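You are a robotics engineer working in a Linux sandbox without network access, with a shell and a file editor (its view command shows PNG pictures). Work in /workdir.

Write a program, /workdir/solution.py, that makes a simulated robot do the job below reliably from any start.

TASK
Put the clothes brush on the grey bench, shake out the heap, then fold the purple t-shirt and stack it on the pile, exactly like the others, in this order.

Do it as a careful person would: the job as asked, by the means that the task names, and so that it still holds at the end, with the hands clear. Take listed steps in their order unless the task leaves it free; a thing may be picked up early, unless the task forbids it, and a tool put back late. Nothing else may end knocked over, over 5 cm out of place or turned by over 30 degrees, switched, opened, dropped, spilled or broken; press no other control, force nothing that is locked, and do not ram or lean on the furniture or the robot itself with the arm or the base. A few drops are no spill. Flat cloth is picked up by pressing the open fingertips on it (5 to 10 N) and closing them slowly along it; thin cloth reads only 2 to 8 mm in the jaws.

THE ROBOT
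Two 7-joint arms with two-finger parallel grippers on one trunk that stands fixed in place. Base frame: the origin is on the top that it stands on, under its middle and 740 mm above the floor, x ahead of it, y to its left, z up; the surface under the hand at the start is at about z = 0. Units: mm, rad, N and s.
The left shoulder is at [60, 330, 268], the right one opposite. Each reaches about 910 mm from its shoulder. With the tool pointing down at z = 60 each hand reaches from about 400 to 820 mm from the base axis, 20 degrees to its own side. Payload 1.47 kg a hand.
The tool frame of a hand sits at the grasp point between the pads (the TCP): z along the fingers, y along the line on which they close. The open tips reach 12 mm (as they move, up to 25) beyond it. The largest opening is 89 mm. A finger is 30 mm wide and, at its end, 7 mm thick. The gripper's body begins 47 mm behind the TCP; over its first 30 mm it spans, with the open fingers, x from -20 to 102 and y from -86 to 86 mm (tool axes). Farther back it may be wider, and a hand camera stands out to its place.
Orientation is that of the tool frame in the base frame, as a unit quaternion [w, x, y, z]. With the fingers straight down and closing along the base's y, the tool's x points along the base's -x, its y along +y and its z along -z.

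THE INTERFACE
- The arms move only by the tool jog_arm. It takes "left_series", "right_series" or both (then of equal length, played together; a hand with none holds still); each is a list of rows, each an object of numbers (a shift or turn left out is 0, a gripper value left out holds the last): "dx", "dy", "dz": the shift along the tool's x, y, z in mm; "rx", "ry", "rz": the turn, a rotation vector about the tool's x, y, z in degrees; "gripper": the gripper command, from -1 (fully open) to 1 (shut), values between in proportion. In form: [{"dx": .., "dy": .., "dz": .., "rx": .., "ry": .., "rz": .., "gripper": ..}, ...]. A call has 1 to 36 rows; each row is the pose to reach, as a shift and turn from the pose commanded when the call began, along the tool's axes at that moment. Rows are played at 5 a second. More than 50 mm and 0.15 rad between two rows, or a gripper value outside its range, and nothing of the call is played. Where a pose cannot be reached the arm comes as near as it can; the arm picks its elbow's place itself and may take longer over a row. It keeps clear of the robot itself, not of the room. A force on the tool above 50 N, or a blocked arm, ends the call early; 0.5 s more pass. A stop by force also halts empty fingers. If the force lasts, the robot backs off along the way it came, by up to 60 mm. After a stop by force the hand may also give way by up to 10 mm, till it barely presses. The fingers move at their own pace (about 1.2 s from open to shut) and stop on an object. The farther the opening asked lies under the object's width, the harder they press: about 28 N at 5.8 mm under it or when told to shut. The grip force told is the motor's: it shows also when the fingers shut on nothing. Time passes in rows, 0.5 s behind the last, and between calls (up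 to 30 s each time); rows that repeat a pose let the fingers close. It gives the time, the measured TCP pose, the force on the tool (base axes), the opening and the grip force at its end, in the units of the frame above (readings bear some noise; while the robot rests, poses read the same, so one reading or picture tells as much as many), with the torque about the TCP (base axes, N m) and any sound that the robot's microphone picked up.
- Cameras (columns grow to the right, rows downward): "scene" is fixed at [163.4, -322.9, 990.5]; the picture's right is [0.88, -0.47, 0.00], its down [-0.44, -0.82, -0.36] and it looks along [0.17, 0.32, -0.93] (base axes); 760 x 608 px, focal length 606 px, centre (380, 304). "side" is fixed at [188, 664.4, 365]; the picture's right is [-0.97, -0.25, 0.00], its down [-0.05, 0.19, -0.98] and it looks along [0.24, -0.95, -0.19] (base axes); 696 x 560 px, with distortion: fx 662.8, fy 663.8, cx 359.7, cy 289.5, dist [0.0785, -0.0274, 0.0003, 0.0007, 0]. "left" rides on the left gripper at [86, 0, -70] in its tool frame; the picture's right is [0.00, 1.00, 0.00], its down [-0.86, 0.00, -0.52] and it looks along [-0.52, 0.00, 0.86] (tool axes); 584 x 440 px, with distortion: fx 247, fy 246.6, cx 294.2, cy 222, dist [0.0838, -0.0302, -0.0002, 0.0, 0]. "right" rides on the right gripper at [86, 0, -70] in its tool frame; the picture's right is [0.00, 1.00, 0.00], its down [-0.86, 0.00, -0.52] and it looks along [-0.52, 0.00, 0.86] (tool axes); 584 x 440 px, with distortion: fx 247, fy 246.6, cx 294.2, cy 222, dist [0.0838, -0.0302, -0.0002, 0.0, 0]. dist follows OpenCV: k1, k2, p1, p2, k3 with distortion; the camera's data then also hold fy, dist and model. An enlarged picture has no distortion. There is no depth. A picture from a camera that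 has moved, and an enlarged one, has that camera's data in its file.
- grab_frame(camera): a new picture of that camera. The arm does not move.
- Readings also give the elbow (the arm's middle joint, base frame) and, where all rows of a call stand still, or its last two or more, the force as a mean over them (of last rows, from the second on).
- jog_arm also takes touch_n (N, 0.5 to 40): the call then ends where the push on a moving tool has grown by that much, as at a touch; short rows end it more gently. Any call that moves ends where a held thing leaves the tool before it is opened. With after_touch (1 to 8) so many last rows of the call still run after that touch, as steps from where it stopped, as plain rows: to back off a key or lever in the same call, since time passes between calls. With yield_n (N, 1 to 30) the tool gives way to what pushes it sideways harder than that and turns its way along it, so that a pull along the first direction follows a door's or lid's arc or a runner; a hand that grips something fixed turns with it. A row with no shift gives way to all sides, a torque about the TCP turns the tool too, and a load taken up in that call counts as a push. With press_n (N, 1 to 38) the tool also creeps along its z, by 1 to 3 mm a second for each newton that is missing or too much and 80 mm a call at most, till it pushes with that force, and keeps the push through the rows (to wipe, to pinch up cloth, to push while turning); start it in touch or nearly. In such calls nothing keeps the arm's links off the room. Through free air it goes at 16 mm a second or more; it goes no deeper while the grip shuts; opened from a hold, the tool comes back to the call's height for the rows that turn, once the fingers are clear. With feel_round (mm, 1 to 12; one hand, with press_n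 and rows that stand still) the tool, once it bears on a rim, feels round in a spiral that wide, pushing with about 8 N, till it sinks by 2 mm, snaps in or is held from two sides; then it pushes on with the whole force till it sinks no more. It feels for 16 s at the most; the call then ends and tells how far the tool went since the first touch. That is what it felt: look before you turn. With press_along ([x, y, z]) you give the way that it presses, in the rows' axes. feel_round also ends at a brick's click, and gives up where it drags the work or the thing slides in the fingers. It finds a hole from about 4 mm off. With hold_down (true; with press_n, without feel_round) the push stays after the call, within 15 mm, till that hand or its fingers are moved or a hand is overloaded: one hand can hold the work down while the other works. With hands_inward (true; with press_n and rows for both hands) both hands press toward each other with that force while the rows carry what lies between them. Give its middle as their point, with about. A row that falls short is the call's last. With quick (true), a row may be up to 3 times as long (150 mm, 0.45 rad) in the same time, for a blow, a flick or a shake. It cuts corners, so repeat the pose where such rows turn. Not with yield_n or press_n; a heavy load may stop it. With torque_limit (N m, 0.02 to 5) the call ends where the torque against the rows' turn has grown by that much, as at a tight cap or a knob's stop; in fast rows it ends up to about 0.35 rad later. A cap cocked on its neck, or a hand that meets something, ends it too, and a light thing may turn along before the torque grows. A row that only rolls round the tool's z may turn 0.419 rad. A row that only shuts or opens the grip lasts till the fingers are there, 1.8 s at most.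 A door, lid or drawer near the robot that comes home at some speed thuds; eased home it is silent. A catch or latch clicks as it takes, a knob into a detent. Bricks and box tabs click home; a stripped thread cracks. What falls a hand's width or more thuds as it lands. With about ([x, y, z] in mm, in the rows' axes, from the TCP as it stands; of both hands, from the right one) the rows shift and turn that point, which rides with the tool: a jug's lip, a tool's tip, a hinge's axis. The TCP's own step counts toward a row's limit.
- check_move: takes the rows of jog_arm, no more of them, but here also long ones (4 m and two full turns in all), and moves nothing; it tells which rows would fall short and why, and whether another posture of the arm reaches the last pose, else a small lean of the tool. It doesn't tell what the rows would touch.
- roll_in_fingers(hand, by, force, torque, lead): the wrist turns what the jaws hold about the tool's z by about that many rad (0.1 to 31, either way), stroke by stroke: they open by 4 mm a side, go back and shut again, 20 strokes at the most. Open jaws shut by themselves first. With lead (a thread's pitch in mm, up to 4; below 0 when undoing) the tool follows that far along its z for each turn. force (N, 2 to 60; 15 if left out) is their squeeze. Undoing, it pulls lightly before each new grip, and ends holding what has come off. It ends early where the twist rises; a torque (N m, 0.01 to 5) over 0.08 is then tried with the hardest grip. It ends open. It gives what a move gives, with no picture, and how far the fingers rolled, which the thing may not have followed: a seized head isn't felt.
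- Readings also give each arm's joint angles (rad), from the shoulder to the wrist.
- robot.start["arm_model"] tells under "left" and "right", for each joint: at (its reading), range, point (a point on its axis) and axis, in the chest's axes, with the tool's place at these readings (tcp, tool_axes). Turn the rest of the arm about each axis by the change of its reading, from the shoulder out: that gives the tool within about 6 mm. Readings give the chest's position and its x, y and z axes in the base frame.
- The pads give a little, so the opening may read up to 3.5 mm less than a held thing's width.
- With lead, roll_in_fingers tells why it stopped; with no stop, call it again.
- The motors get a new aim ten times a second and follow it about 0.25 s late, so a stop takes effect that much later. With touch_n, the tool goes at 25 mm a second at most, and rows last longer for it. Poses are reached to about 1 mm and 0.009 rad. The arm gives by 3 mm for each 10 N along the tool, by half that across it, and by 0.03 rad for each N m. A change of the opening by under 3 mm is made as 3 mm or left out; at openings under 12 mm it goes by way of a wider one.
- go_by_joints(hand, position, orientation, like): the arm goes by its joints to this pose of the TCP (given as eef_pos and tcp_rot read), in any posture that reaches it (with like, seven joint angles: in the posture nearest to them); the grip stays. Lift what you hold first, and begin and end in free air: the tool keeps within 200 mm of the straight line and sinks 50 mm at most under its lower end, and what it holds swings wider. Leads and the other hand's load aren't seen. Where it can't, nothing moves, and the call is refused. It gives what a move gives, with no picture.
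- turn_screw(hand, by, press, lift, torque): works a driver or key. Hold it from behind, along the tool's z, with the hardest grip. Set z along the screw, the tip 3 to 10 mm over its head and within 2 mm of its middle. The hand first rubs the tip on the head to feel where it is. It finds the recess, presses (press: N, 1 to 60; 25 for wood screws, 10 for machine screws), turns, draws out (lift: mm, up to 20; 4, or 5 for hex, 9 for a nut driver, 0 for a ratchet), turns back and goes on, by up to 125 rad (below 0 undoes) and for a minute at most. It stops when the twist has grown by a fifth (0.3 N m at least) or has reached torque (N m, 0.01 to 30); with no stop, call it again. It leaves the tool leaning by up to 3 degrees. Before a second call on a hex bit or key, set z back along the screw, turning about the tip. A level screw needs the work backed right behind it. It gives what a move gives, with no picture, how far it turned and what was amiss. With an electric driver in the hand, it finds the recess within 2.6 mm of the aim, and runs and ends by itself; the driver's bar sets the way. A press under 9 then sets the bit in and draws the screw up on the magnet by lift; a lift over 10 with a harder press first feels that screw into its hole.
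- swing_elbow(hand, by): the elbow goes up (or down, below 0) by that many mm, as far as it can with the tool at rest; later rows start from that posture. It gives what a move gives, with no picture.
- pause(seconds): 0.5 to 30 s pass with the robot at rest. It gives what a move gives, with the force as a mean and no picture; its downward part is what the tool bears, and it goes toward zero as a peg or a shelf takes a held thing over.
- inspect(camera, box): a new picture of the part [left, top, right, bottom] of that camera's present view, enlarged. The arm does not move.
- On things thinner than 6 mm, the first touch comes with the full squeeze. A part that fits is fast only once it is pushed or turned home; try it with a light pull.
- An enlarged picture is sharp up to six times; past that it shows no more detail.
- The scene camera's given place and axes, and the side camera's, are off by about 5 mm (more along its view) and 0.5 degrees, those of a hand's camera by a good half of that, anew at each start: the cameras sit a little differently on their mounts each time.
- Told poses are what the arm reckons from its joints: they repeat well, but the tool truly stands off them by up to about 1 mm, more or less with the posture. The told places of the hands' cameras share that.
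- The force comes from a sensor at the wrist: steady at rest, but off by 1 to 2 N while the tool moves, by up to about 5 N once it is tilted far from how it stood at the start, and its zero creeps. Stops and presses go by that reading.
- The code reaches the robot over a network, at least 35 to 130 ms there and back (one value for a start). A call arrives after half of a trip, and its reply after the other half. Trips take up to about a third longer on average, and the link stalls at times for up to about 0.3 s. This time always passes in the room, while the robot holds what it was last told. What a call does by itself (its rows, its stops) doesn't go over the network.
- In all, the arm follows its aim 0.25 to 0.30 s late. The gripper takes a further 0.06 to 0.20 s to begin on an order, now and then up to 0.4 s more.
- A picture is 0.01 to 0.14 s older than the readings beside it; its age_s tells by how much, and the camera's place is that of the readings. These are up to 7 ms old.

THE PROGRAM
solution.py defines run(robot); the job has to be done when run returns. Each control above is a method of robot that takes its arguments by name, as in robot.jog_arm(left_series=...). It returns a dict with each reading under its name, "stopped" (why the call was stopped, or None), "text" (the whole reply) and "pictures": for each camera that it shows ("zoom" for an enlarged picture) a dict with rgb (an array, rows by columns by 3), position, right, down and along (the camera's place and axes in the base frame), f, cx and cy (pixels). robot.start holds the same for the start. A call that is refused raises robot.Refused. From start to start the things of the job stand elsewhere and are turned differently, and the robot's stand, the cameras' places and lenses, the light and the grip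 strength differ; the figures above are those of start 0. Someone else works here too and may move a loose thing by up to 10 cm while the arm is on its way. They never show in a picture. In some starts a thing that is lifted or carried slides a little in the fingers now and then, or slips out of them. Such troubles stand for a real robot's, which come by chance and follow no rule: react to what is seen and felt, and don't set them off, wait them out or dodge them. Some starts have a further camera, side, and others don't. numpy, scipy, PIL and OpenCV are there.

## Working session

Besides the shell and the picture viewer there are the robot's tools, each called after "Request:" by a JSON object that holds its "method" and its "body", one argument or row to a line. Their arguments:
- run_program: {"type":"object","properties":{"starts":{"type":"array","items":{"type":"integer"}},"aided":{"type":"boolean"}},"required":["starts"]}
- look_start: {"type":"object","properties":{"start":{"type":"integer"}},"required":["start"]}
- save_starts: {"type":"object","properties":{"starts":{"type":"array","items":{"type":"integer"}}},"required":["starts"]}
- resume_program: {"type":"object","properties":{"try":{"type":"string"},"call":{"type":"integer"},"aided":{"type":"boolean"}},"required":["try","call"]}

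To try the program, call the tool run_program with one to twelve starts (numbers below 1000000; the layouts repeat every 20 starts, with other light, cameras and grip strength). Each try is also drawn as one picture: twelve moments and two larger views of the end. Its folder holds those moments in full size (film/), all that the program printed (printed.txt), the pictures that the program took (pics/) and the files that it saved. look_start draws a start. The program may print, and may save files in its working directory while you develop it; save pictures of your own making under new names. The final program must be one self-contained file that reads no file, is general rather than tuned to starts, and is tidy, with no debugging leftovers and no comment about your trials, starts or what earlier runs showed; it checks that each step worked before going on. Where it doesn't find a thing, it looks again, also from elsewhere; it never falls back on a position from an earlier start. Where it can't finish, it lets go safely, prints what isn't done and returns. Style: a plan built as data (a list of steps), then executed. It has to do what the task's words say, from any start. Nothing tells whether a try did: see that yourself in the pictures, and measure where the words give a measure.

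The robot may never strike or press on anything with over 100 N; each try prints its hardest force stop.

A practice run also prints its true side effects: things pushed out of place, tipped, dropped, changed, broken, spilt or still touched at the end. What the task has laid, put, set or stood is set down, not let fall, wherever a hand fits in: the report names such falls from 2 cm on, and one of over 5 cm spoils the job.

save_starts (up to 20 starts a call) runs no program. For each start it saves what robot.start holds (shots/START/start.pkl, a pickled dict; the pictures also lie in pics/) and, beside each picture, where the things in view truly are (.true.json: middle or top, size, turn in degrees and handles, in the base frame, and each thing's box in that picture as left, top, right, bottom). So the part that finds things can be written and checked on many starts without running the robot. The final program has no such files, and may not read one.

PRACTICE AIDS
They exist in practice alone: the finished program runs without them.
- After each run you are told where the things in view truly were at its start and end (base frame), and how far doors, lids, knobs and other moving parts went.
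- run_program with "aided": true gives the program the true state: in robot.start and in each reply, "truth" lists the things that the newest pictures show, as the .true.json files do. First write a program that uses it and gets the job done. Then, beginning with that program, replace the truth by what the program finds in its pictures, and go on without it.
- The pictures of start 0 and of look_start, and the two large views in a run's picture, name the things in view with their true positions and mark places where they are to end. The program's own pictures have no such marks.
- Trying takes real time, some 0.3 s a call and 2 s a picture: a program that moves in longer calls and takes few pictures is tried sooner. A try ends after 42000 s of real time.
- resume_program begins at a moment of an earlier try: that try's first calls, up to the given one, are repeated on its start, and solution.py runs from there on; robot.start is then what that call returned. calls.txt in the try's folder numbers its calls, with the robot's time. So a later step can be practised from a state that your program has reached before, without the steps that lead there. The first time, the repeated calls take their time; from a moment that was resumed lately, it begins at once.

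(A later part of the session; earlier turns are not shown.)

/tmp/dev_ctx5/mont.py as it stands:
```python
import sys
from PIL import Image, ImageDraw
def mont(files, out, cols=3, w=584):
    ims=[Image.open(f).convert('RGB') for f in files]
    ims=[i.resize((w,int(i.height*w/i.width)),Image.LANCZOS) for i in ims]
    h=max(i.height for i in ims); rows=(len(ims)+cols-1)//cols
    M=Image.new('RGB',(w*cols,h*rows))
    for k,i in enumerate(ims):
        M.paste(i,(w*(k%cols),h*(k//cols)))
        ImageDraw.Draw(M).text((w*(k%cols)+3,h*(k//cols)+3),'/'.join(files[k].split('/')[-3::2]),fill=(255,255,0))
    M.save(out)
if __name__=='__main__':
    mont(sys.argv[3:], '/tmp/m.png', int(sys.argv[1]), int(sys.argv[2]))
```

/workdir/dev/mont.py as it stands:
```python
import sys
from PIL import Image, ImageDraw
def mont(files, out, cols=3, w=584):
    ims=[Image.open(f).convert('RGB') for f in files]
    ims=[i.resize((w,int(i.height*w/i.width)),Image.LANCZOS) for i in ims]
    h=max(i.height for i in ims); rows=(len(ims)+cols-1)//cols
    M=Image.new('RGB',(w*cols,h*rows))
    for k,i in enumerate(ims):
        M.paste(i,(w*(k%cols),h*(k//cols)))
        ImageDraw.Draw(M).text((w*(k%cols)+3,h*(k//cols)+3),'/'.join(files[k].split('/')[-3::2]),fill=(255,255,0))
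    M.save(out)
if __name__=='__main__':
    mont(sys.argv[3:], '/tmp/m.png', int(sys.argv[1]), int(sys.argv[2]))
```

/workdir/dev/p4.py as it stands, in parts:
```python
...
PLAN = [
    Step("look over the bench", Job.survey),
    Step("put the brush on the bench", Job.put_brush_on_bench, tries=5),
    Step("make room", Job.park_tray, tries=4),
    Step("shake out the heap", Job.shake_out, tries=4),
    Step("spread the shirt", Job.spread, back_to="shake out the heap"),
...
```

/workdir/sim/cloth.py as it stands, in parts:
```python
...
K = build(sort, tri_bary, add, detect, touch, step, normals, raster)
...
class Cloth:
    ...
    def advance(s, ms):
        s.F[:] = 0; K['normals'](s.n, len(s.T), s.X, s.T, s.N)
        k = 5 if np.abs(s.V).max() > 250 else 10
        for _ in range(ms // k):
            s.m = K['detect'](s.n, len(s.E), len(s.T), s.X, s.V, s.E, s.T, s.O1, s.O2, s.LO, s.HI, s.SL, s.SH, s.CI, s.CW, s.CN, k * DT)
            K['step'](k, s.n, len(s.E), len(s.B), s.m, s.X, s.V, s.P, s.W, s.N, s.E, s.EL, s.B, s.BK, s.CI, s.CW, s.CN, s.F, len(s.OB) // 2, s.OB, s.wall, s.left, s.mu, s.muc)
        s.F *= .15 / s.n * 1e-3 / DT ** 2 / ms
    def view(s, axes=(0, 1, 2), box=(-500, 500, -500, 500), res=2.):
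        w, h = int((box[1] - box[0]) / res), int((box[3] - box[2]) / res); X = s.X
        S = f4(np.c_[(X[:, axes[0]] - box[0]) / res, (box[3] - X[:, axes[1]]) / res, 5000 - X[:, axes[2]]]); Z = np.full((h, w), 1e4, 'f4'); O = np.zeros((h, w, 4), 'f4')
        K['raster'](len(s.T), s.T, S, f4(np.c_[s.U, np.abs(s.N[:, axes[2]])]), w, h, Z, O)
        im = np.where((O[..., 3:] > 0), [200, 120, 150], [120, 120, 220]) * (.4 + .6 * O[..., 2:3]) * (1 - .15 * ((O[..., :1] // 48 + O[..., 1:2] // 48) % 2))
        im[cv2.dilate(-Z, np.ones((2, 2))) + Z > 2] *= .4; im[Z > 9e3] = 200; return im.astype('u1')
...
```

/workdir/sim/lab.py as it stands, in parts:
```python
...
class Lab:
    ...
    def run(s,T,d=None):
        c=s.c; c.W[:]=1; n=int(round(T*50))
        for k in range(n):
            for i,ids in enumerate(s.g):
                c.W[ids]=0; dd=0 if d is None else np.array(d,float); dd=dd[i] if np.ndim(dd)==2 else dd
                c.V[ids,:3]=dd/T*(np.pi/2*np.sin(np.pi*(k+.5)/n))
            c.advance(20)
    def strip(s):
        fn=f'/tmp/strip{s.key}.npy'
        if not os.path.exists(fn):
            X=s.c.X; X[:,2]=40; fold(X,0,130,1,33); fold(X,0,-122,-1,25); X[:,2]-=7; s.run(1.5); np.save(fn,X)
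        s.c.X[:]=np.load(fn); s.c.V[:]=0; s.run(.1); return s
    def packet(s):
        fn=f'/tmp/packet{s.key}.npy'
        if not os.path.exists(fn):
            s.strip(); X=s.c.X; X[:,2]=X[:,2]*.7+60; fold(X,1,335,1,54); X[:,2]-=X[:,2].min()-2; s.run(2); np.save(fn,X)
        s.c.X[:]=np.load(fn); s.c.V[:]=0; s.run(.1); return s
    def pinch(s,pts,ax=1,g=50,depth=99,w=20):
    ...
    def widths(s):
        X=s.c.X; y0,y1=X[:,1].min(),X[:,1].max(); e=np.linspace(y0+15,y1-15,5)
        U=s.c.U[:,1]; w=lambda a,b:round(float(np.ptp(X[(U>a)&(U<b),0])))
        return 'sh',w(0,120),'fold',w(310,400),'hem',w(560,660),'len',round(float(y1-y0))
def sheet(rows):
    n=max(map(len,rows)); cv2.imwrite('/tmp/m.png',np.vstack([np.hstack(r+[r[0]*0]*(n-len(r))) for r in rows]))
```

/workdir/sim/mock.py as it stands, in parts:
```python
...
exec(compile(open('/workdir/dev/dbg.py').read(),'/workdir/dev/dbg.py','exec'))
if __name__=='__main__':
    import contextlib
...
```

View /tmp/a.png

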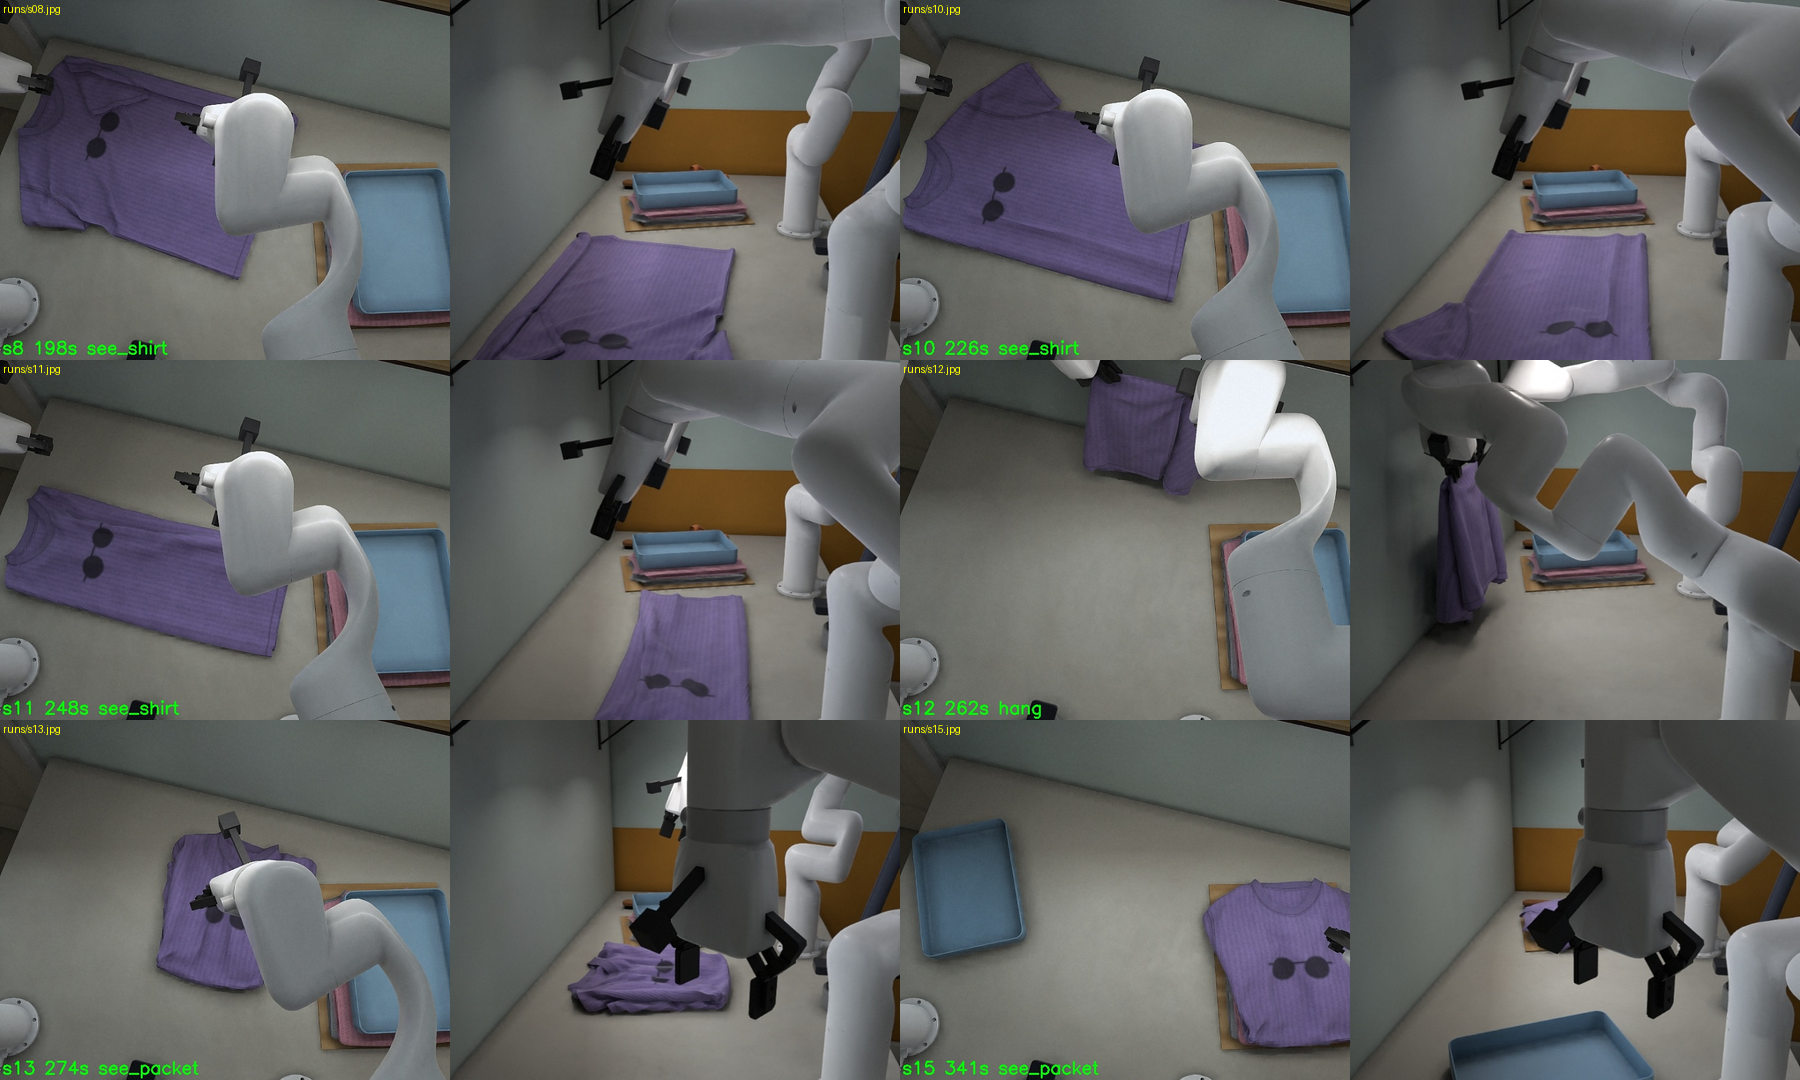

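View /tmp/b.png

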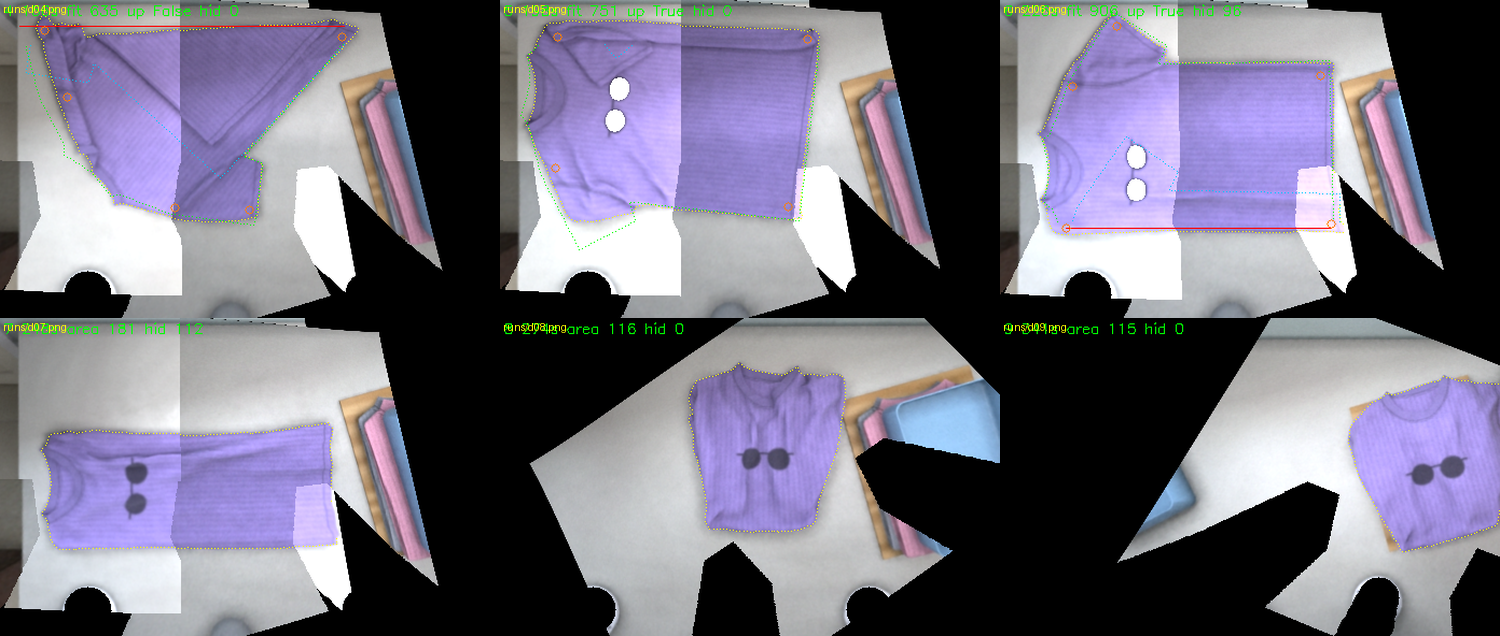

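```bash
cd /workdir/sim; cat > x3.py <<'E'
from lab import *
from multiprocessing import Pool
def go(L,path,dt=.2):
    """path: list of (T,dx,dy,dz), linear"""
    c=L.c
    for T,*d in path:
        c.W[:]=1
        for ids in L.g: c.W[ids]=0; c.V[ids,:3]=np.array(d)/T
        for k in range(int(round(T*50))): c.advance(20)
def pic3(L,t=''):
    c=L.c; X=c.X.copy(); m=(X.max(0)+X.min(0))/2; c.X[:,:2]-=m[:2]; K['normals'](c.n,len(c.T),c.X,c.T,c.N)
    c.X[:,1]*=-1; a=c.view((0,2,1),(-250,250,-20,730),3.); c.X[:,1]*=-1; b=c.view((1,2,0),(-150,150,-20,730),3.); c.X[:]=X
    a=np.hstack([a,b]); cv2.putText(a,t,(2,10),0,.35,(0,0,0)); L.ims.append(a)
def top(L,t=''):
    c=L.c; X=c.X.copy(); m=(X.max(0)+X.min(0))/2; c.X[:,:2]-=m[:2]; K['normals'](c.n,len(c.T),c.X,c.T,c.N)
    a=c.view((0,1,2),(-250,250,-375,375),3.); c.X[:]=X; cv2.putText(a,t,(2,10),0,.35,(0,0,0)); L.ims.append(a)
def trial(a):
    c,inset,down=a; L=Lab(c).strip(); X=L.c.X; m=X[:,1]<120; lo,hi=X[m,0].min(),X[m,0].max(); w0=L.widths()
    L.pinch([(lo+inset,down),(hi-inset,down)],g=40,w=17)
    go(L,[(.6,0,0,100),(2,0,200,400),(1,0,50,200)]); L.run(1.5); pic3(L,str(a))
    H=700-X[:,2].min()+0; z=np.mean(X[L.g[0],2]); hang=z-X[:,2].min()
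    go(L,[(.5,0,0,hang-z-10),(1.6,0,290,-280),(2.2,0,-330,-(hang-290-25))]); L.run(.3); L.g=[]; L.run(.6); top(L); print(a,w0,L.widths(),round(hang),flush=True); return L.ims
if __name__=='__main__':
    for c in (23,): Lab(c).strip()
    R=Pool(2).map(trial,[(23,i,d) for i in (22,35,50,65) for d in (45,70)]); sheet([sum(R[i:i+4],[]) for i in range(0,8,4)])
E
time python3 x3.py
```

```text
(23, 22, 45) ('sh', 281, 'fold', 274, 'hem', 280, 'len', 668) ('sh', 313, 'fold', 446, 'hem', 466, 'len', 349) 598
(23, 22, 70) ('sh', 281, 'fold', 274, 'hem', 280, 'len', 668) ('sh', 296, 'fold', 476, 'hem', 476, 'len', 338) 563
(23, 35, 45) ('sh', 281, 'fold', 274, 'hem', 280, 'len', 668) ('sh', 312, 'fold', 474, 'hem', 410, 'len', 338) 601
(23, 35, 70) ('sh', 281, 'fold', 274, 'hem', 280, 'len', 668) ('sh', 290, 'fold', 356, 'hem', 423, 'len', 311) 569
(23, 50, 45) ('sh', 281, 'fold', 274, 'hem', 280, 'len', 668) ('sh', 286, 'fold', 386, 'hem', 338, 'len', 345) 602
(23, 65, 45) ('sh', 281, 'fold', 274, 'hem', 280, 'len', 668) ('sh', 285, 'fold', 315, 'hem', 342, 'len', 320) 603multiprocessing.pool.RemoteTraceback: 
"""
Traceback (most recent call last):
  File "/workdir/sim/x3.py", line 22, in trial
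    go(L,[(.5,0,0,hang-z-10),(1.6,0,290,-280),(2.2,0,-330,-(hang-290-25))]); L.run(.3); L.g=[]; L.run(.6); top(L); print(a,w0,L.widths(),round(hang),flush=True); return L.ims
                                                                                                                              ~~~~~~~~^^
  File "/workdir/sim/lab.py", line 45, in widths
    return 'sh',w(0,120),'fold',w(310,400),'hem',w(560,660),'len',round(float(y1-y0))
                ~^^^^^^^
  File "/workdir/sim/lab.py", line 44, in <lambda>
    U=s.c.U[:,1]; w=lambda a,b:round(float(np.ptp(X[(U>a)&(U<b),0])))
                               ~~~~~^^^^^^^^^^^^^^^^^^^^^^^^^^^^^^^^^
ValueError: cannot convert float NaN to integer
"""

The above exception was the direct cause of the following exception:

Traceback (most recent call last):
  File "/workdir/sim/x3.py", line 25, in <module>
    R=Pool(2).map(trial,[(23,i,d) for i in (22,35,50,65) for d in (45,70)]); sheet([sum(R[i:i+4],[]) for i in range(0,8,4)])
ValueError: cannot convert float NaN to integer

real	2m32.505s
user	3m51.009s
sys	0m0.366s
```

View /tmp/m.png

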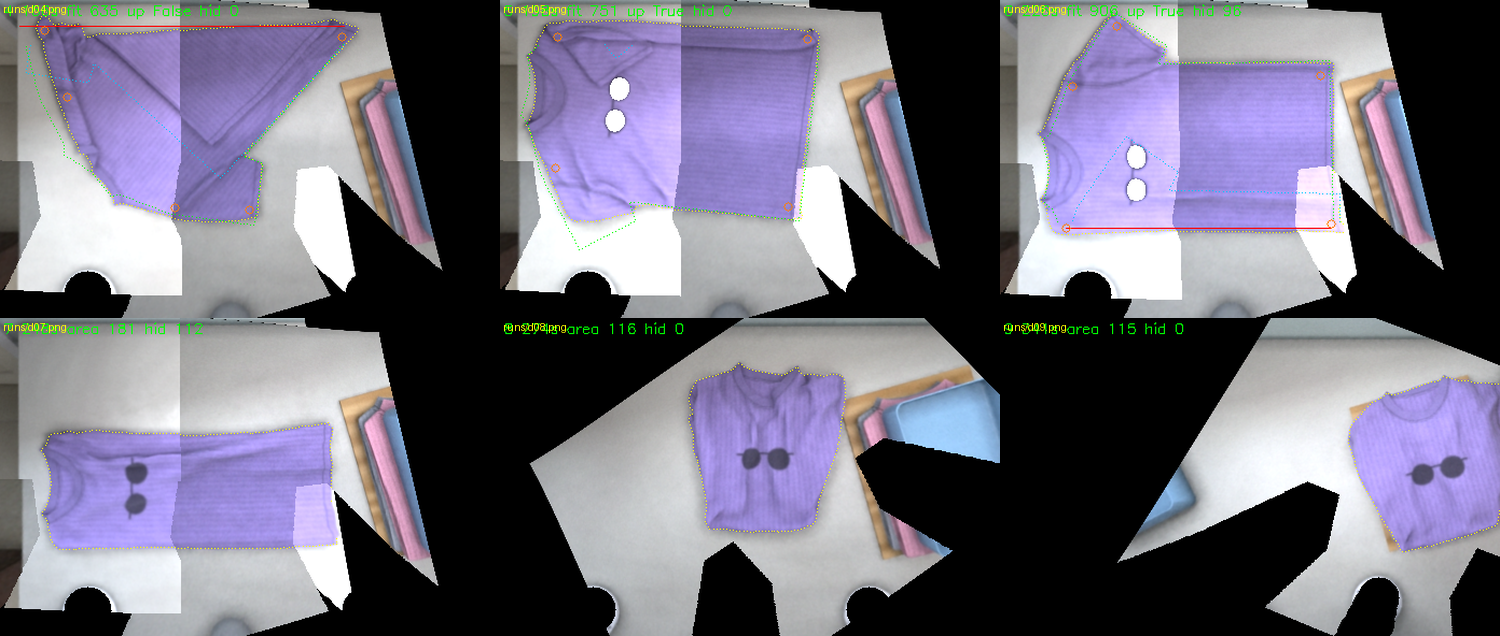

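```bash
cd /workdir; cd sim; cat > x4.py <<'E'
from x3 import *
def trial(a):
    c,inset,down=a; L=Lab(c).packet(); X=L.c.X; m=X[:,1]<120; lo,hi=X[m,0].min(),X[m,0].max(); w0=L.widths()
    U=L.c.U; hem=X[U[:,1]>645,1].mean()
    if inset==25 and down==55: top(L,'start')
    L.pinch([(lo+inset,down),(hi-inset,down)],g=50,w=17)
    go(L,[(.4,0,0,60),(1.2,0,200,240),(.5,0,50,80)]); L.run(1.); pic3(L,str(a))
    z=np.mean(X[L.g[0],2]); hang=z-X[:,2].min()
    go(L,[(.3,0,0,hang-z-5),(1.8,0,-hang,-(hang-30))]); L.run(.2); L.g=[]; L.run(.5); top(L); print(a,round(hem),w0,L.widths(),round(hang),flush=True); return L.ims
if __name__=='__main__':
    for c in (23,): Lab(c).packet()
    R=Pool(2).map(trial,[(23,i,d) for i in (25,38,50) for d in (55,80)]); sheet([[np.hstack(sum(R[i:i+3],[])[-6:])] for i in range(0,6,3)])
E
time python3 x4.py
```

```text
(23, 25, 80) 48 ('sh', 284, 'fold', 273, 'hem', 283, 'len', 360) ('sh', 276, 'fold', 275, 'hem', 280, 'len', 281) 224
(23, 38, 55) 48 ('sh', 284, 'fold', 273, 'hem', 283, 'len', 360) ('sh', 286, 'fold', 270, 'hem', 283, 'len', 310) 248
(23, 38, 80) 48 ('sh', 284, 'fold', 273, 'hem', 283, 'len', 360) ('sh', 283, 'fold', 274, 'hem', 277, 'len', 282) 223
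(23, 50, 55) 48 ('sh', 284, 'fold', 273, 'hem', 283, 'len', 360) ('sh', 284, 'fold', 275, 'hem', 280, 'len', 318) 254
(23, 50, 80) 48 ('sh', 284, 'fold', 273, 'hem', 283, 'len', 360) ('sh', 280, 'fold', 275, 'hem', 280, 'len', 281) 228multiprocessing.pool.RemoteTraceback: 
"""
Traceback (most recent call last):
  File "/workdir/sim/x4.py", line 9, in trial
    go(L,[(.3,0,0,hang-z-5),(1.8,0,-hang,-(hang-30))]); L.run(.2); L.g=[]; L.run(.5); top(L); print(a,round(hem),w0,L.widths(),round(hang),flush=True); return L.ims
                                                                                                                    ~~~~~~~~^^
  File "/workdir/sim/lab.py", line 45, in widths
    return 'sh',w(0,120),'fold',w(310,400),'hem',w(560,660),'len',round(float(y1-y0))
                ~^^^^^^^
  File "/workdir/sim/lab.py", line 44, in <lambda>
    U=s.c.U[:,1]; w=lambda a,b:round(float(np.ptp(X[(U>a)&(U<b),0])))
                               ~~~~~^^^^^^^^^^^^^^^^^^^^^^^^^^^^^^^^^
ValueError: cannot convert float NaN to integer
"""

The above exception was the direct cause of the following exception:

Traceback (most recent call last):
  File "/workdir/sim/x4.py", line 12, in <module>
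    R=Pool(2).map(trial,[(23,i,d) for i in (25,38,50) for d in (55,80)]); sheet([[np.hstack(sum(R[i:i+3],[])[-6:])] for i in range(0,6,3)])
ValueError: cannot convert float NaN to integer

real	1m10.621s
user	1m22.860s
sys	0m0.294s
```

View /tmp/m.png

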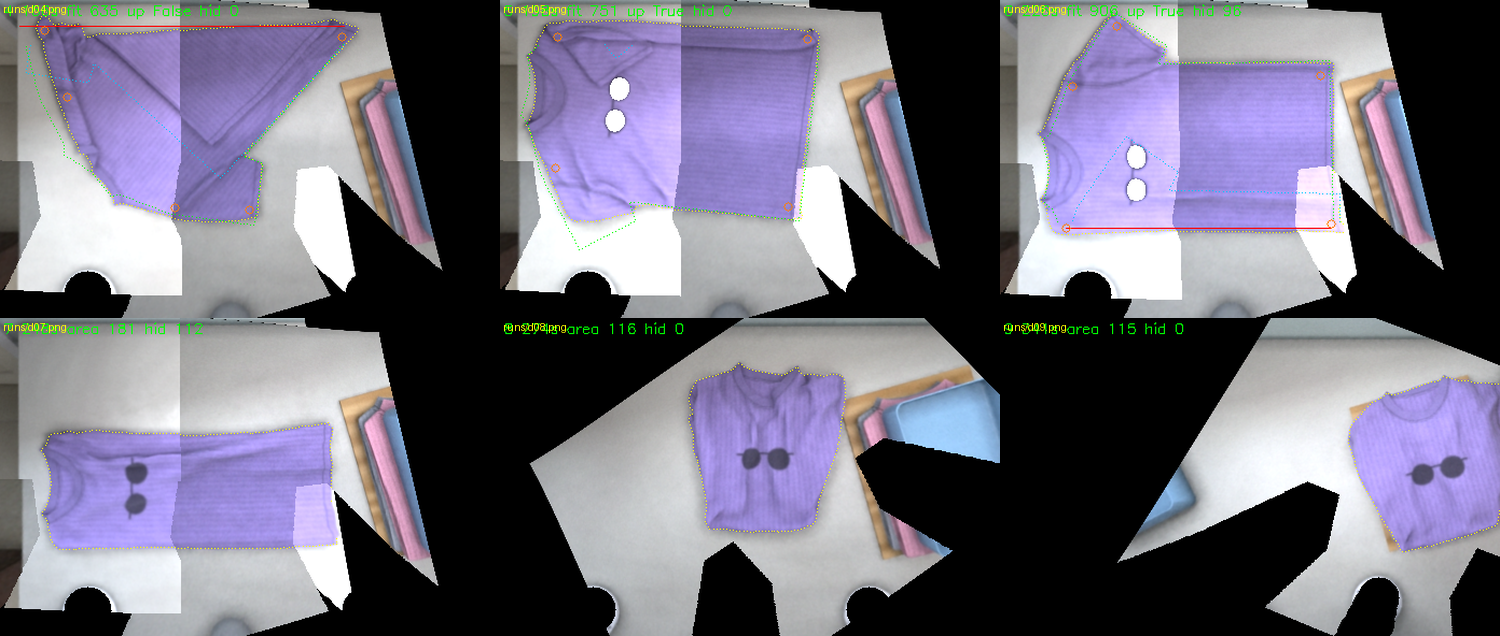

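```bash
cd /workdir; for s in 2 1 19 6; do echo start $s; grep -E 'press_n|> pinch|=====' runs/010_start$s/log.txt | tail -22 | cut -c1-200; done
```

```text
start 2
 120.2   jog 7 {press_n: 6}  | l [194, -147, 5, -119, 0] gap 4.3 g8.7 F[0.2, 0.3, 5.8]
 131.3 > pinch ({right: ([367.8, -82.8], 89.3)}) {top: 8}
 143.7   jog 7 {press_n: 6}  | r [371, -77, 6, 89, 0] gap 4.1 g4.3 F[1.3, -0.7, 6.1]
 162.9 ===== spread the shirt real 32 min
 165.8 > pinch ({left: ([268.5, 128.2], -16.1), right: ([665.0, -260.0], 5.4)}) 
 178.4   jog 7 {press_n: 6}  | l [269, 126, 5, -16, 0] gap 3.6 g28.4 F[0.0, 0.5, 5.3] | r [669, -258, 11, 6, 30] gap 4.3 g7.0 F[-0.3, 1.7, 6.9]
 198.5 ===== fold the first side real 41 min
 198.5 > pinch ({left: ([390.7, 412.7], 84.8), right: ([340.5, -143.8], 84.8)}, 5.0) 
 206.9   jog 7 {press_n: 6}  | l [391, 412, 5, 85, 0] gap 4.1 g28.4 F[-1.0, -1.2, 7.3] | r [342, -143, 5, 85, 0] gap 4.1 g27.7 F[-0.1, 1.0, 5.8]
 226.4 ===== fold the second side real 47 min
 226.4 > pinch ({left: ([488.6, 382.4], 90.5), right: ([493.6, -213.7], 90.5)}, 5.0) 
 239.8   jog 7 {press_n: 6}  | l [492, 383, 5, 90, 0] gap 3.6 g28.0 F[-0.7, -0.3, 5.0] | r [494, -212, 5, 90, 0] gap 4.3 g9.0 F[-1.2, 0.9, 5.8]
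 248.3 ===== fold the hem under real 53 min
 248.3 > pinch ({left: ([269.7, 60.6], 0.8), right: ([424.9, 62.7], 0.8)}) {top: 12}
 256.3   jog 7 {press_n: 6}  | l [273, 58, 13, 1, 1] gap 4.3 g28.1 F[-0.7, 1.0, 6.3] | r [426, 62, 8, 1, 0] gap 3.6 g27.5 F[-0.5, -1.0, 6.3]
 274.2 ===== put the tray back real 60 min
 304.4 ===== stack the shirt on the pile real 60 min
 304.4 > pinch ({left: ([279.9, 8.1], -92.5), right: ([272.8, -151.2], -92.5)}) {top: 24.0}
 320.7   jog 7 {press_n: 6}  | l [277, -4, 15, -93, 0] gap 4.1 g9.3 F[-0.1, -0.1, 6.1] | r [273, -151, 7, -92, 0] gap 4.1 g28.2 F[0.5, -0.4, 5.9]
 340.7 > pinch ({left: ([236.9, -429.2], -78.3), right: ([268.5, -581.1], -78.3)}) {top: 68.0}
 351.9   jog 7 {press_n: 6}  | l [237, -438, 60, -78, 0] gap 4.1 g28.1 F[0.9, 0.7, 6.3] | r [270, -582, 52, -78, 0] gap 4.1 g27.6 F[1.0, 1.0, 5.8]
 369.5 > pinch ({left: ([223.1, -425.2], -73.1), right: ([268.7, -575.2], -73.1)}) {top: 68.0}
start 1
 185.0 > pinch ({left: ([416.0, 334.9], 94.1), right: ([455.5, -215.0], 94.1)}, 5.0) 
 197.7   jog 7 {press_n: 6}  | l [418, 334, 7, 94, 0] gap 6.3 g7.5 F[0.8, -0.2, 6.0] | r [458, -213, 6, 94, 0] gap 5.0 g28.2 F[0.4, -0.1, 5.8]
 214.4 ===== spread the shirt real 50 min
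 217.4 ===== fold the first side real 50 min
 217.4 > pinch ({left: ([334.3, 330.6], 88.4), right: ([317.6, -275.0], 88.4)}, 5.0) 
 226.7   jog 7 {press_n: 6}  | l [335, 329, 5, 89, 0] gap 2.6 g28.0 F[0.8, -0.8, 3.8] | r [319, -274, 7, 88, 0] gap 3.6 g28.0 F[-0.6, 0.7, 5.6]
 245.6 ===== spread the shirt real 57 min
 248.0 > pinch ({left: ([422.3, 302.8], 74.6), right: ([475.4, -263.9], -38.0)}) 
 261.0   jog 7 {press_n: 6}  | l [425, 301, 6, 74, 0] gap 4.3 g28.0 F[0.3, -0.5, 5.2] | r [475, -264, 5, -38, 0] gap 2.6 g12.5 F[-0.1, 0.9, 6.2]
 281.0 ===== fold the first side real 67 min
 281.0 > pinch ({left: ([375.3, 386.7], 86.1), right: ([335.0, -204.5], 86.1)}, 5.0) 
 290.1   jog 7 {press_n: 6}  | l [377, 387, 5, 86, 0] gap 3.6 g28.0 F[-1.2, 1.1, 7.8] | r [337, -203, 5, 86, 0] gap 3.6 g27.8 F[0.0, 0.8, 4.7]
 309.2 ===== fold the second side real 74 min
 309.2 > pinch ({left: ([502.4, 320.5], 90.1), right: ([503.9, -277.2], 90.1)}, 5.0) 
 318.9   jog 7 {press_n: 6}  | l [503, 321, 5, 90, 0] gap 3.6 g28.0 F[0.3, 0.0, 6.1] | r [506, -276, 5, 90, 0] gap 4.0 g27.4 F[-1.2, 0.4, 6.3]
 328.6 ===== fold the hem under real 78 min
 328.6 > pinch ({left: ([287.1, 2.2], 0.9), right: ([435.4, 4.6], 0.9)}) {top: 12}
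 340.9   jog 7 {press_n: 6}  | l [289, 3, 14, 1, 0] gap 6.3 g11.9 F[1.1, 1.7, 7.1] | r [437, 6, 8, 1, 0] gap 6.3 g12.9 F[0.6, 0.4, 5.9]
 358.9 ===== put the tray back real 86 min
 386.8 ===== stack the shirt on the pile real 87 min
 386.8 > pinch ({left: ([276.4, -21.1], -88.1), right: ([283.5, -232.8], -88.1)}) {top: 24.0}
 398.4   jog 7 {press_n: 6}  | l [278, -23, 13, -88, 0] gap 5.3 g27.6 F[-0.3, 0.8, 6.5] | r [283, -233, 12, -88, 0] gap 6.3 g22.8 F[-0.1, 0.7, 6.2]
start 19
 152.1 > pinch ({left: ([392.4, 74.6], -35.1), right: ([670.0, -335.0], -9.8)}) 
 164.2   jog 7 {press_n: 6}  | l [393, 72, 6, -35, 0] gap 6.0 g14.5 F[1.0, 0.0, 5.9] | r [672, -332, 10, -10, 28] gap 4.1 g28.5 F[0.7, 1.0, 6.9]
 183.8 > pinch ({left: ([333.7, 244.5], -77.1), right: ([281.8, -247.6], 46.4)}) 
 198.2   jog 7 {press_n: 6}  | l [333, 244, 8, -77, 0] gap 3.6 g27.9 F[0.0, -0.8, 5.9] | r [282, -247, 6, 47, 0] gap 3.6 g9.3 F[-0.6, -0.9, 5.6]
 218.5 > pinch ({left: ([469.6, 294.2], -83.8), right: ([308.8, -181.5], 29.5)}) 
 232.6   jog 7 {press_n: 6}  | l [469, 292, 5, -84, 0] gap 4.1 g28.0 F[0.6, -1.1, 5.8] | r [310, -180, 5, 30, 0] gap 4.3 g4.2 F[0.2, -0.8, 7.2]
 251.8 ===== fold the first side real 59 min
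 251.8 > pinch ({left: ([388.0, 294.5], 89.0), right: ([378.4, -250.8], 89.0)}, 5.0) 
 261.4   jog 7 {press_n: 6}  | l [390, 293, 7, 89, 0] gap 4.8 g27.7 F[0.0, 0.5, 6.8] | r [379, -250, 5, 89, 0] gap 4.1 g27.7 F[-0.6, 0.9, 7.4]
 276.5 > pinch ({left: ([390.1, 241.3], -90.4), right: ([386.4, -312.3], 89.6)}, 5.0) 
 289.2   jog 7 {press_n: 6}  | l [392, 239, 6, -90, 0] gap 4.3 g28.3 F[1.1, -0.5, 6.1] | r [388, -313, 5, 90, 0] gap 4.3 g8.0 F[-0.8, -0.3, 6.0]
 308.3 ===== fold the second side real 74 min
 308.3 > pinch ({left: ([484.6, 272.8], 92.2), right: ([506.6, -301.8], 92.2)}, 5.0) 
 321.0   jog 7 {press_n: 6}  | l [487, 274, 5, 92, 0] gap 4.1 g27.8 F[-0.1, 0.4, 5.8] | r [510, -302, 5, 92, 1] gap 4.3 g7.4 F[0.5, 0.0, 5.9]
 330.6 ===== fold the hem under real 79 min
 330.6 > pinch ({left: ([253.8, -44.5], 3.0), right: ([454.5, -34.1], 3.0)}) {top: 12}
 338.8   jog 7 {press_n: 6}  | l [255, -47, 9, 3, 0] gap 6.9 g23.5 F[0.6, 0.7, 6.1] | r [456, -33, 10, 3, 0] gap 4.8 g27.6 F[-0.8, 0.1, 6.0]
 357.3 ===== put the tray back real 86 min
 388.0 ===== stack the shirt on the pile real 86 min
 388.0 > pinch ({left: ([292.1, -47.1], -91.8), right: ([284.7, -278.9], -91.8)}) {top: 24.0}
 404.1   jog 7 {press_n: 6}  | l [295, -51, 10, -92, 0] gap 6.0 g14.4 F[0.7, 1.1, 6.1] | r [285, -280, 12, -92, 0] gap 6.4 g11.8 F[-0.1, 0.0, 6.1]
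 423.8 > pinch ({left: ([212.9, -403.5], -99.8), right: ([172.9, -634.9], -99.8)}) {top: 68.0}
start 6
 271.6 > pinch ({left: ([450.6, 430.2], 91.0), right: ([461.2, -165.0], 91.0)}, 5.0) 
 281.1   jog 7 {press_n: 6}  | l [452, 429, 5, 91, 1] gap 3.6 g27.7 F[-0.7, -0.2, 6.4] | r [462, -165, 5, 91, 1] gap 4.0 g28.1 F[-0.3, 0.8, 5.6]
 299.2 ===== spread the shirt real 67 min
 304.3 > pinch ({left: ([305.2, 413.5], 109.3), right: ([252.8, -161.9], 42.2)}) 
 317.8   jog 7 {press_n: 6}  | l [305, 414, 7, 109, 0] gap 4.0 g27.8 F[-0.9, -0.9, 5.4] | r [255, -161, 5, 42, 0] gap 4.8 g8.3 F[-0.3, 0.0, 4.8]
 338.4 ===== fold the first side real 76 min
 338.4 > pinch ({left: ([437.3, 486.7], 87.6), right: ([412.7, -106.4], 87.6)}, 5.0) 
 351.7   jog 7 {press_n: 6}  | l [436, 487, 5, 88, 0] gap 3.6 g27.5 F[-1.5, -1.1, 5.7] | r [414, -105, 6, 87, 0] gap 4.4 g8.0 F[-0.7, 0.4, 5.7]
 369.4 > pinch ({left: ([313.3, 401.7], 93.0), right: ([343.5, -183.7], 93.0)}, 5.0) 
 381.9   jog 7 {press_n: 6}  | l [315, 403, 6, 93, 0] gap 4.4 g17.7 F[-0.6, 1.1, 5.7] | r [343, -184, 5, 93, 0] gap 4.4 g9.2 F[-0.9, 0.8, 4.7]
 402.2 > pinch ({left: ([470.4, 418.3], 88.7), right: ([456.9, -171.5], 88.7)}, 5.0) 
 415.1   jog 7 {press_n: 6}  | l [473, 418, 5, 89, 1] gap 4.0 g27.6 F[-0.8, -0.2, 6.0] | r [460, -171, 6, 89, 0] gap 4.0 g9.9 F[-0.6, 0.5, 7.6]
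 430.6 ===== fold the second side real 96 min
 430.6 > pinch ({left: ([318.7, 427.1], 89.0), right: ([308.4, -166.4], 89.0)}, 5.0) 
 440.1   jog 7 {press_n: 6}  | l [321, 426, 6, 89, 0] gap 4.0 g27.5 F[-0.8, -0.6, 5.5] | r [311, -165, 5, 89, 0] gap 4.0 g16.5 F[-0.9, 0.3, 5.1]
 449.2 ===== fold the hem under real 100 min
 449.2 > pinch ({left: ([331.7, 122.3], -1.6), right: ([554.6, 116.1], -1.6)}) {top: 12}
 460.8   jog 7 {press_n: 6}  | l [334, 122, 8, -2, 0] gap 7.2 g13.1 F[-1.1, -0.3, 5.6] | r [556, 118, 8, -1, 0] gap 7.6 g17.1 F[0.2, 0.8, 5.9]
 478.6 ===== put the tray back real 106 min
 508.8 ===== stack the shirt on the pile real 107 min
 508.8 > pinch ({left: ([242.7, 105.1], -86.8), right: ([256.0, -133.6], -86.8)}) {top: 24.0}
 519.0   jog 7 {press_n: 6}  | l [242, 102, 10, -87, 0] gap 4.4 g27.6 F[-0.9, -0.8, 5.3] | r [255, -131, 11, -87, 0] gap 8.0 g22.9 F[-0.5, 0.8, 6.2]
```

```bash
cd /workdir
cd sim; cat > x5.py <<'E'
from x3 import *
def down_strip(c):
    L=Lab(c); fn=f'/tmp/dstrip{L.key}.npy'
    if not os.path.exists(fn):
        L.strip(); X=L.c.X; X[:,2]=X[:,2].max()+2-X[:,2]; X[:,0]*=-1; L.run(1.2); np.save(fn,X)
    L.c.X[:]=np.load(fn); L.c.V[:]=0; L.run(.1); return L
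def grab(L,pts,r=(16,12)):
    L.g=[np.nonzero((np.abs(L.c.U-p)<r).all(1))[0] for p in pts]
def arc(L,dy,h,T,end=20,n=12):
    t=np.linspace(0,1,n+1); y=dy*(1-np.cos(np.pi*t))/2; z=h*np.sin(np.pi*t)+end*t
    s=np.hypot(np.diff(y),np.diff(z)); go(L,[(max(.02,round(T*a/s.sum()*50)/50),0,b,c) for a,b,c in zip(s,np.diff(y),np.diff(z))])
def trial(a):
    c,h,pts=a; L=down_strip(c); X=L.c.X; w0=L.widths()
    if h==60: top(L,'start')
    grab(L,[(p,645) for p in pts]); y=X[L.g[0],1].mean()
    arc(L,45-y,h,3); L.run(.2); L.g=[]; L.run(.6); top(L,str(a)); U=L.c.U
    print(a,w0,L.widths(),[X[np.argmin(np.hypot(*(U-(p,652)).T)),:2].round().tolist() for p in (-125,0,125)],flush=True); return L.ims
if __name__=='__main__':
    down_strip(23)
    R=Pool(2).map(trial,[(23,h,p) for h,p in ((60,(0,)),(110,(0,)),(170,(0,)),(250,(0,)),(170,(-115,115)),(250,(-115,115)))]); sheet([sum(R,[])])
E
time python3 x5.py; cp /tmp/m.png /tmp/a.png
```

```text
(23, 60, (0,)) ('sh', 280, 'fold', 275, 'hem', 281, 'len', 669) ('sh', 284, 'fold', 283, 'hem', 162, 'len', 363) [[8.0, 159.0], [-2.0, 56.0], [2.0, 159.0]]
(23, 110, (0,)) ('sh', 280, 'fold', 275, 'hem', 281, 'len', 669) ('sh', 282, 'fold', 287, 'hem', 211, 'len', 367) [[34.0, 104.0], [-5.0, 62.0], [-85.0, 69.0]]
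(23, 170, (0,)) ('sh', 280, 'fold', 275, 'hem', 281, 'len', 669) ('sh', 284, 'fold', 281, 'hem', 140, 'len', 362) [[-2.0, 138.0], [-7.0, 47.0], [22.0, 133.0]]
(23, 250, (0,)) ('sh', 280, 'fold', 275, 'hem', 281, 'len', 669) ('sh', 279, 'fold', 288, 'hem', 130, 'len', 349) [[55.0, 141.0], [1.0, 35.0], [54.0, 136.0]]
(23, 170, (-115, 115)) ('sh', 280, 'fold', 275, 'hem', 281, 'len', 669) ('sh', 281, 'fold', 283, 'hem', 293, 'len', 361) [[121.0, 49.0], [-9.0, 46.0], [-122.0, 49.0]]
(23, 250, (-115, 115)) ('sh', 280, 'fold', 275, 'hem', 281, 'len', 669) ('sh', 281, 'fold', 294, 'hem', 358, 'len', 358) [[123.0, 35.0], [-9.0, 35.0], [-123.0, 36.0]]
real	0m11.264s
user	0m14.620s
sys	0m0.264s
```

View /tmp/a.png

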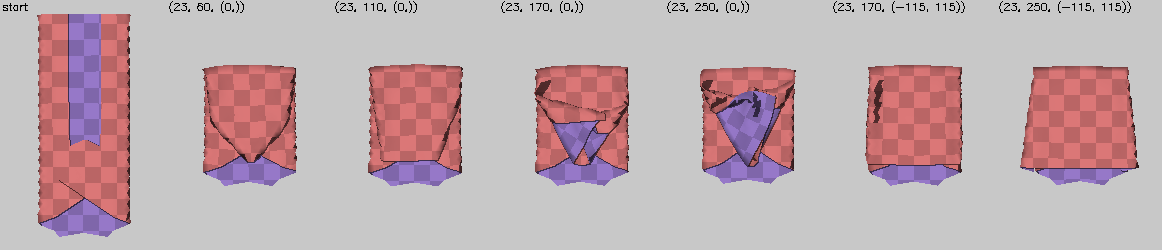

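```bash
cd /workdir; for s in 0 3 6 7 8 13 18; do ls runs/010_start$s/d*.png | wc -l; done; python3 dev/mont.py 6 330 runs/010_start0/d*.png runs/010_start3/d*.png; cp /tmp/m.png /tmp/b.png
```

```text
18
22
22
18
47
33
8
```

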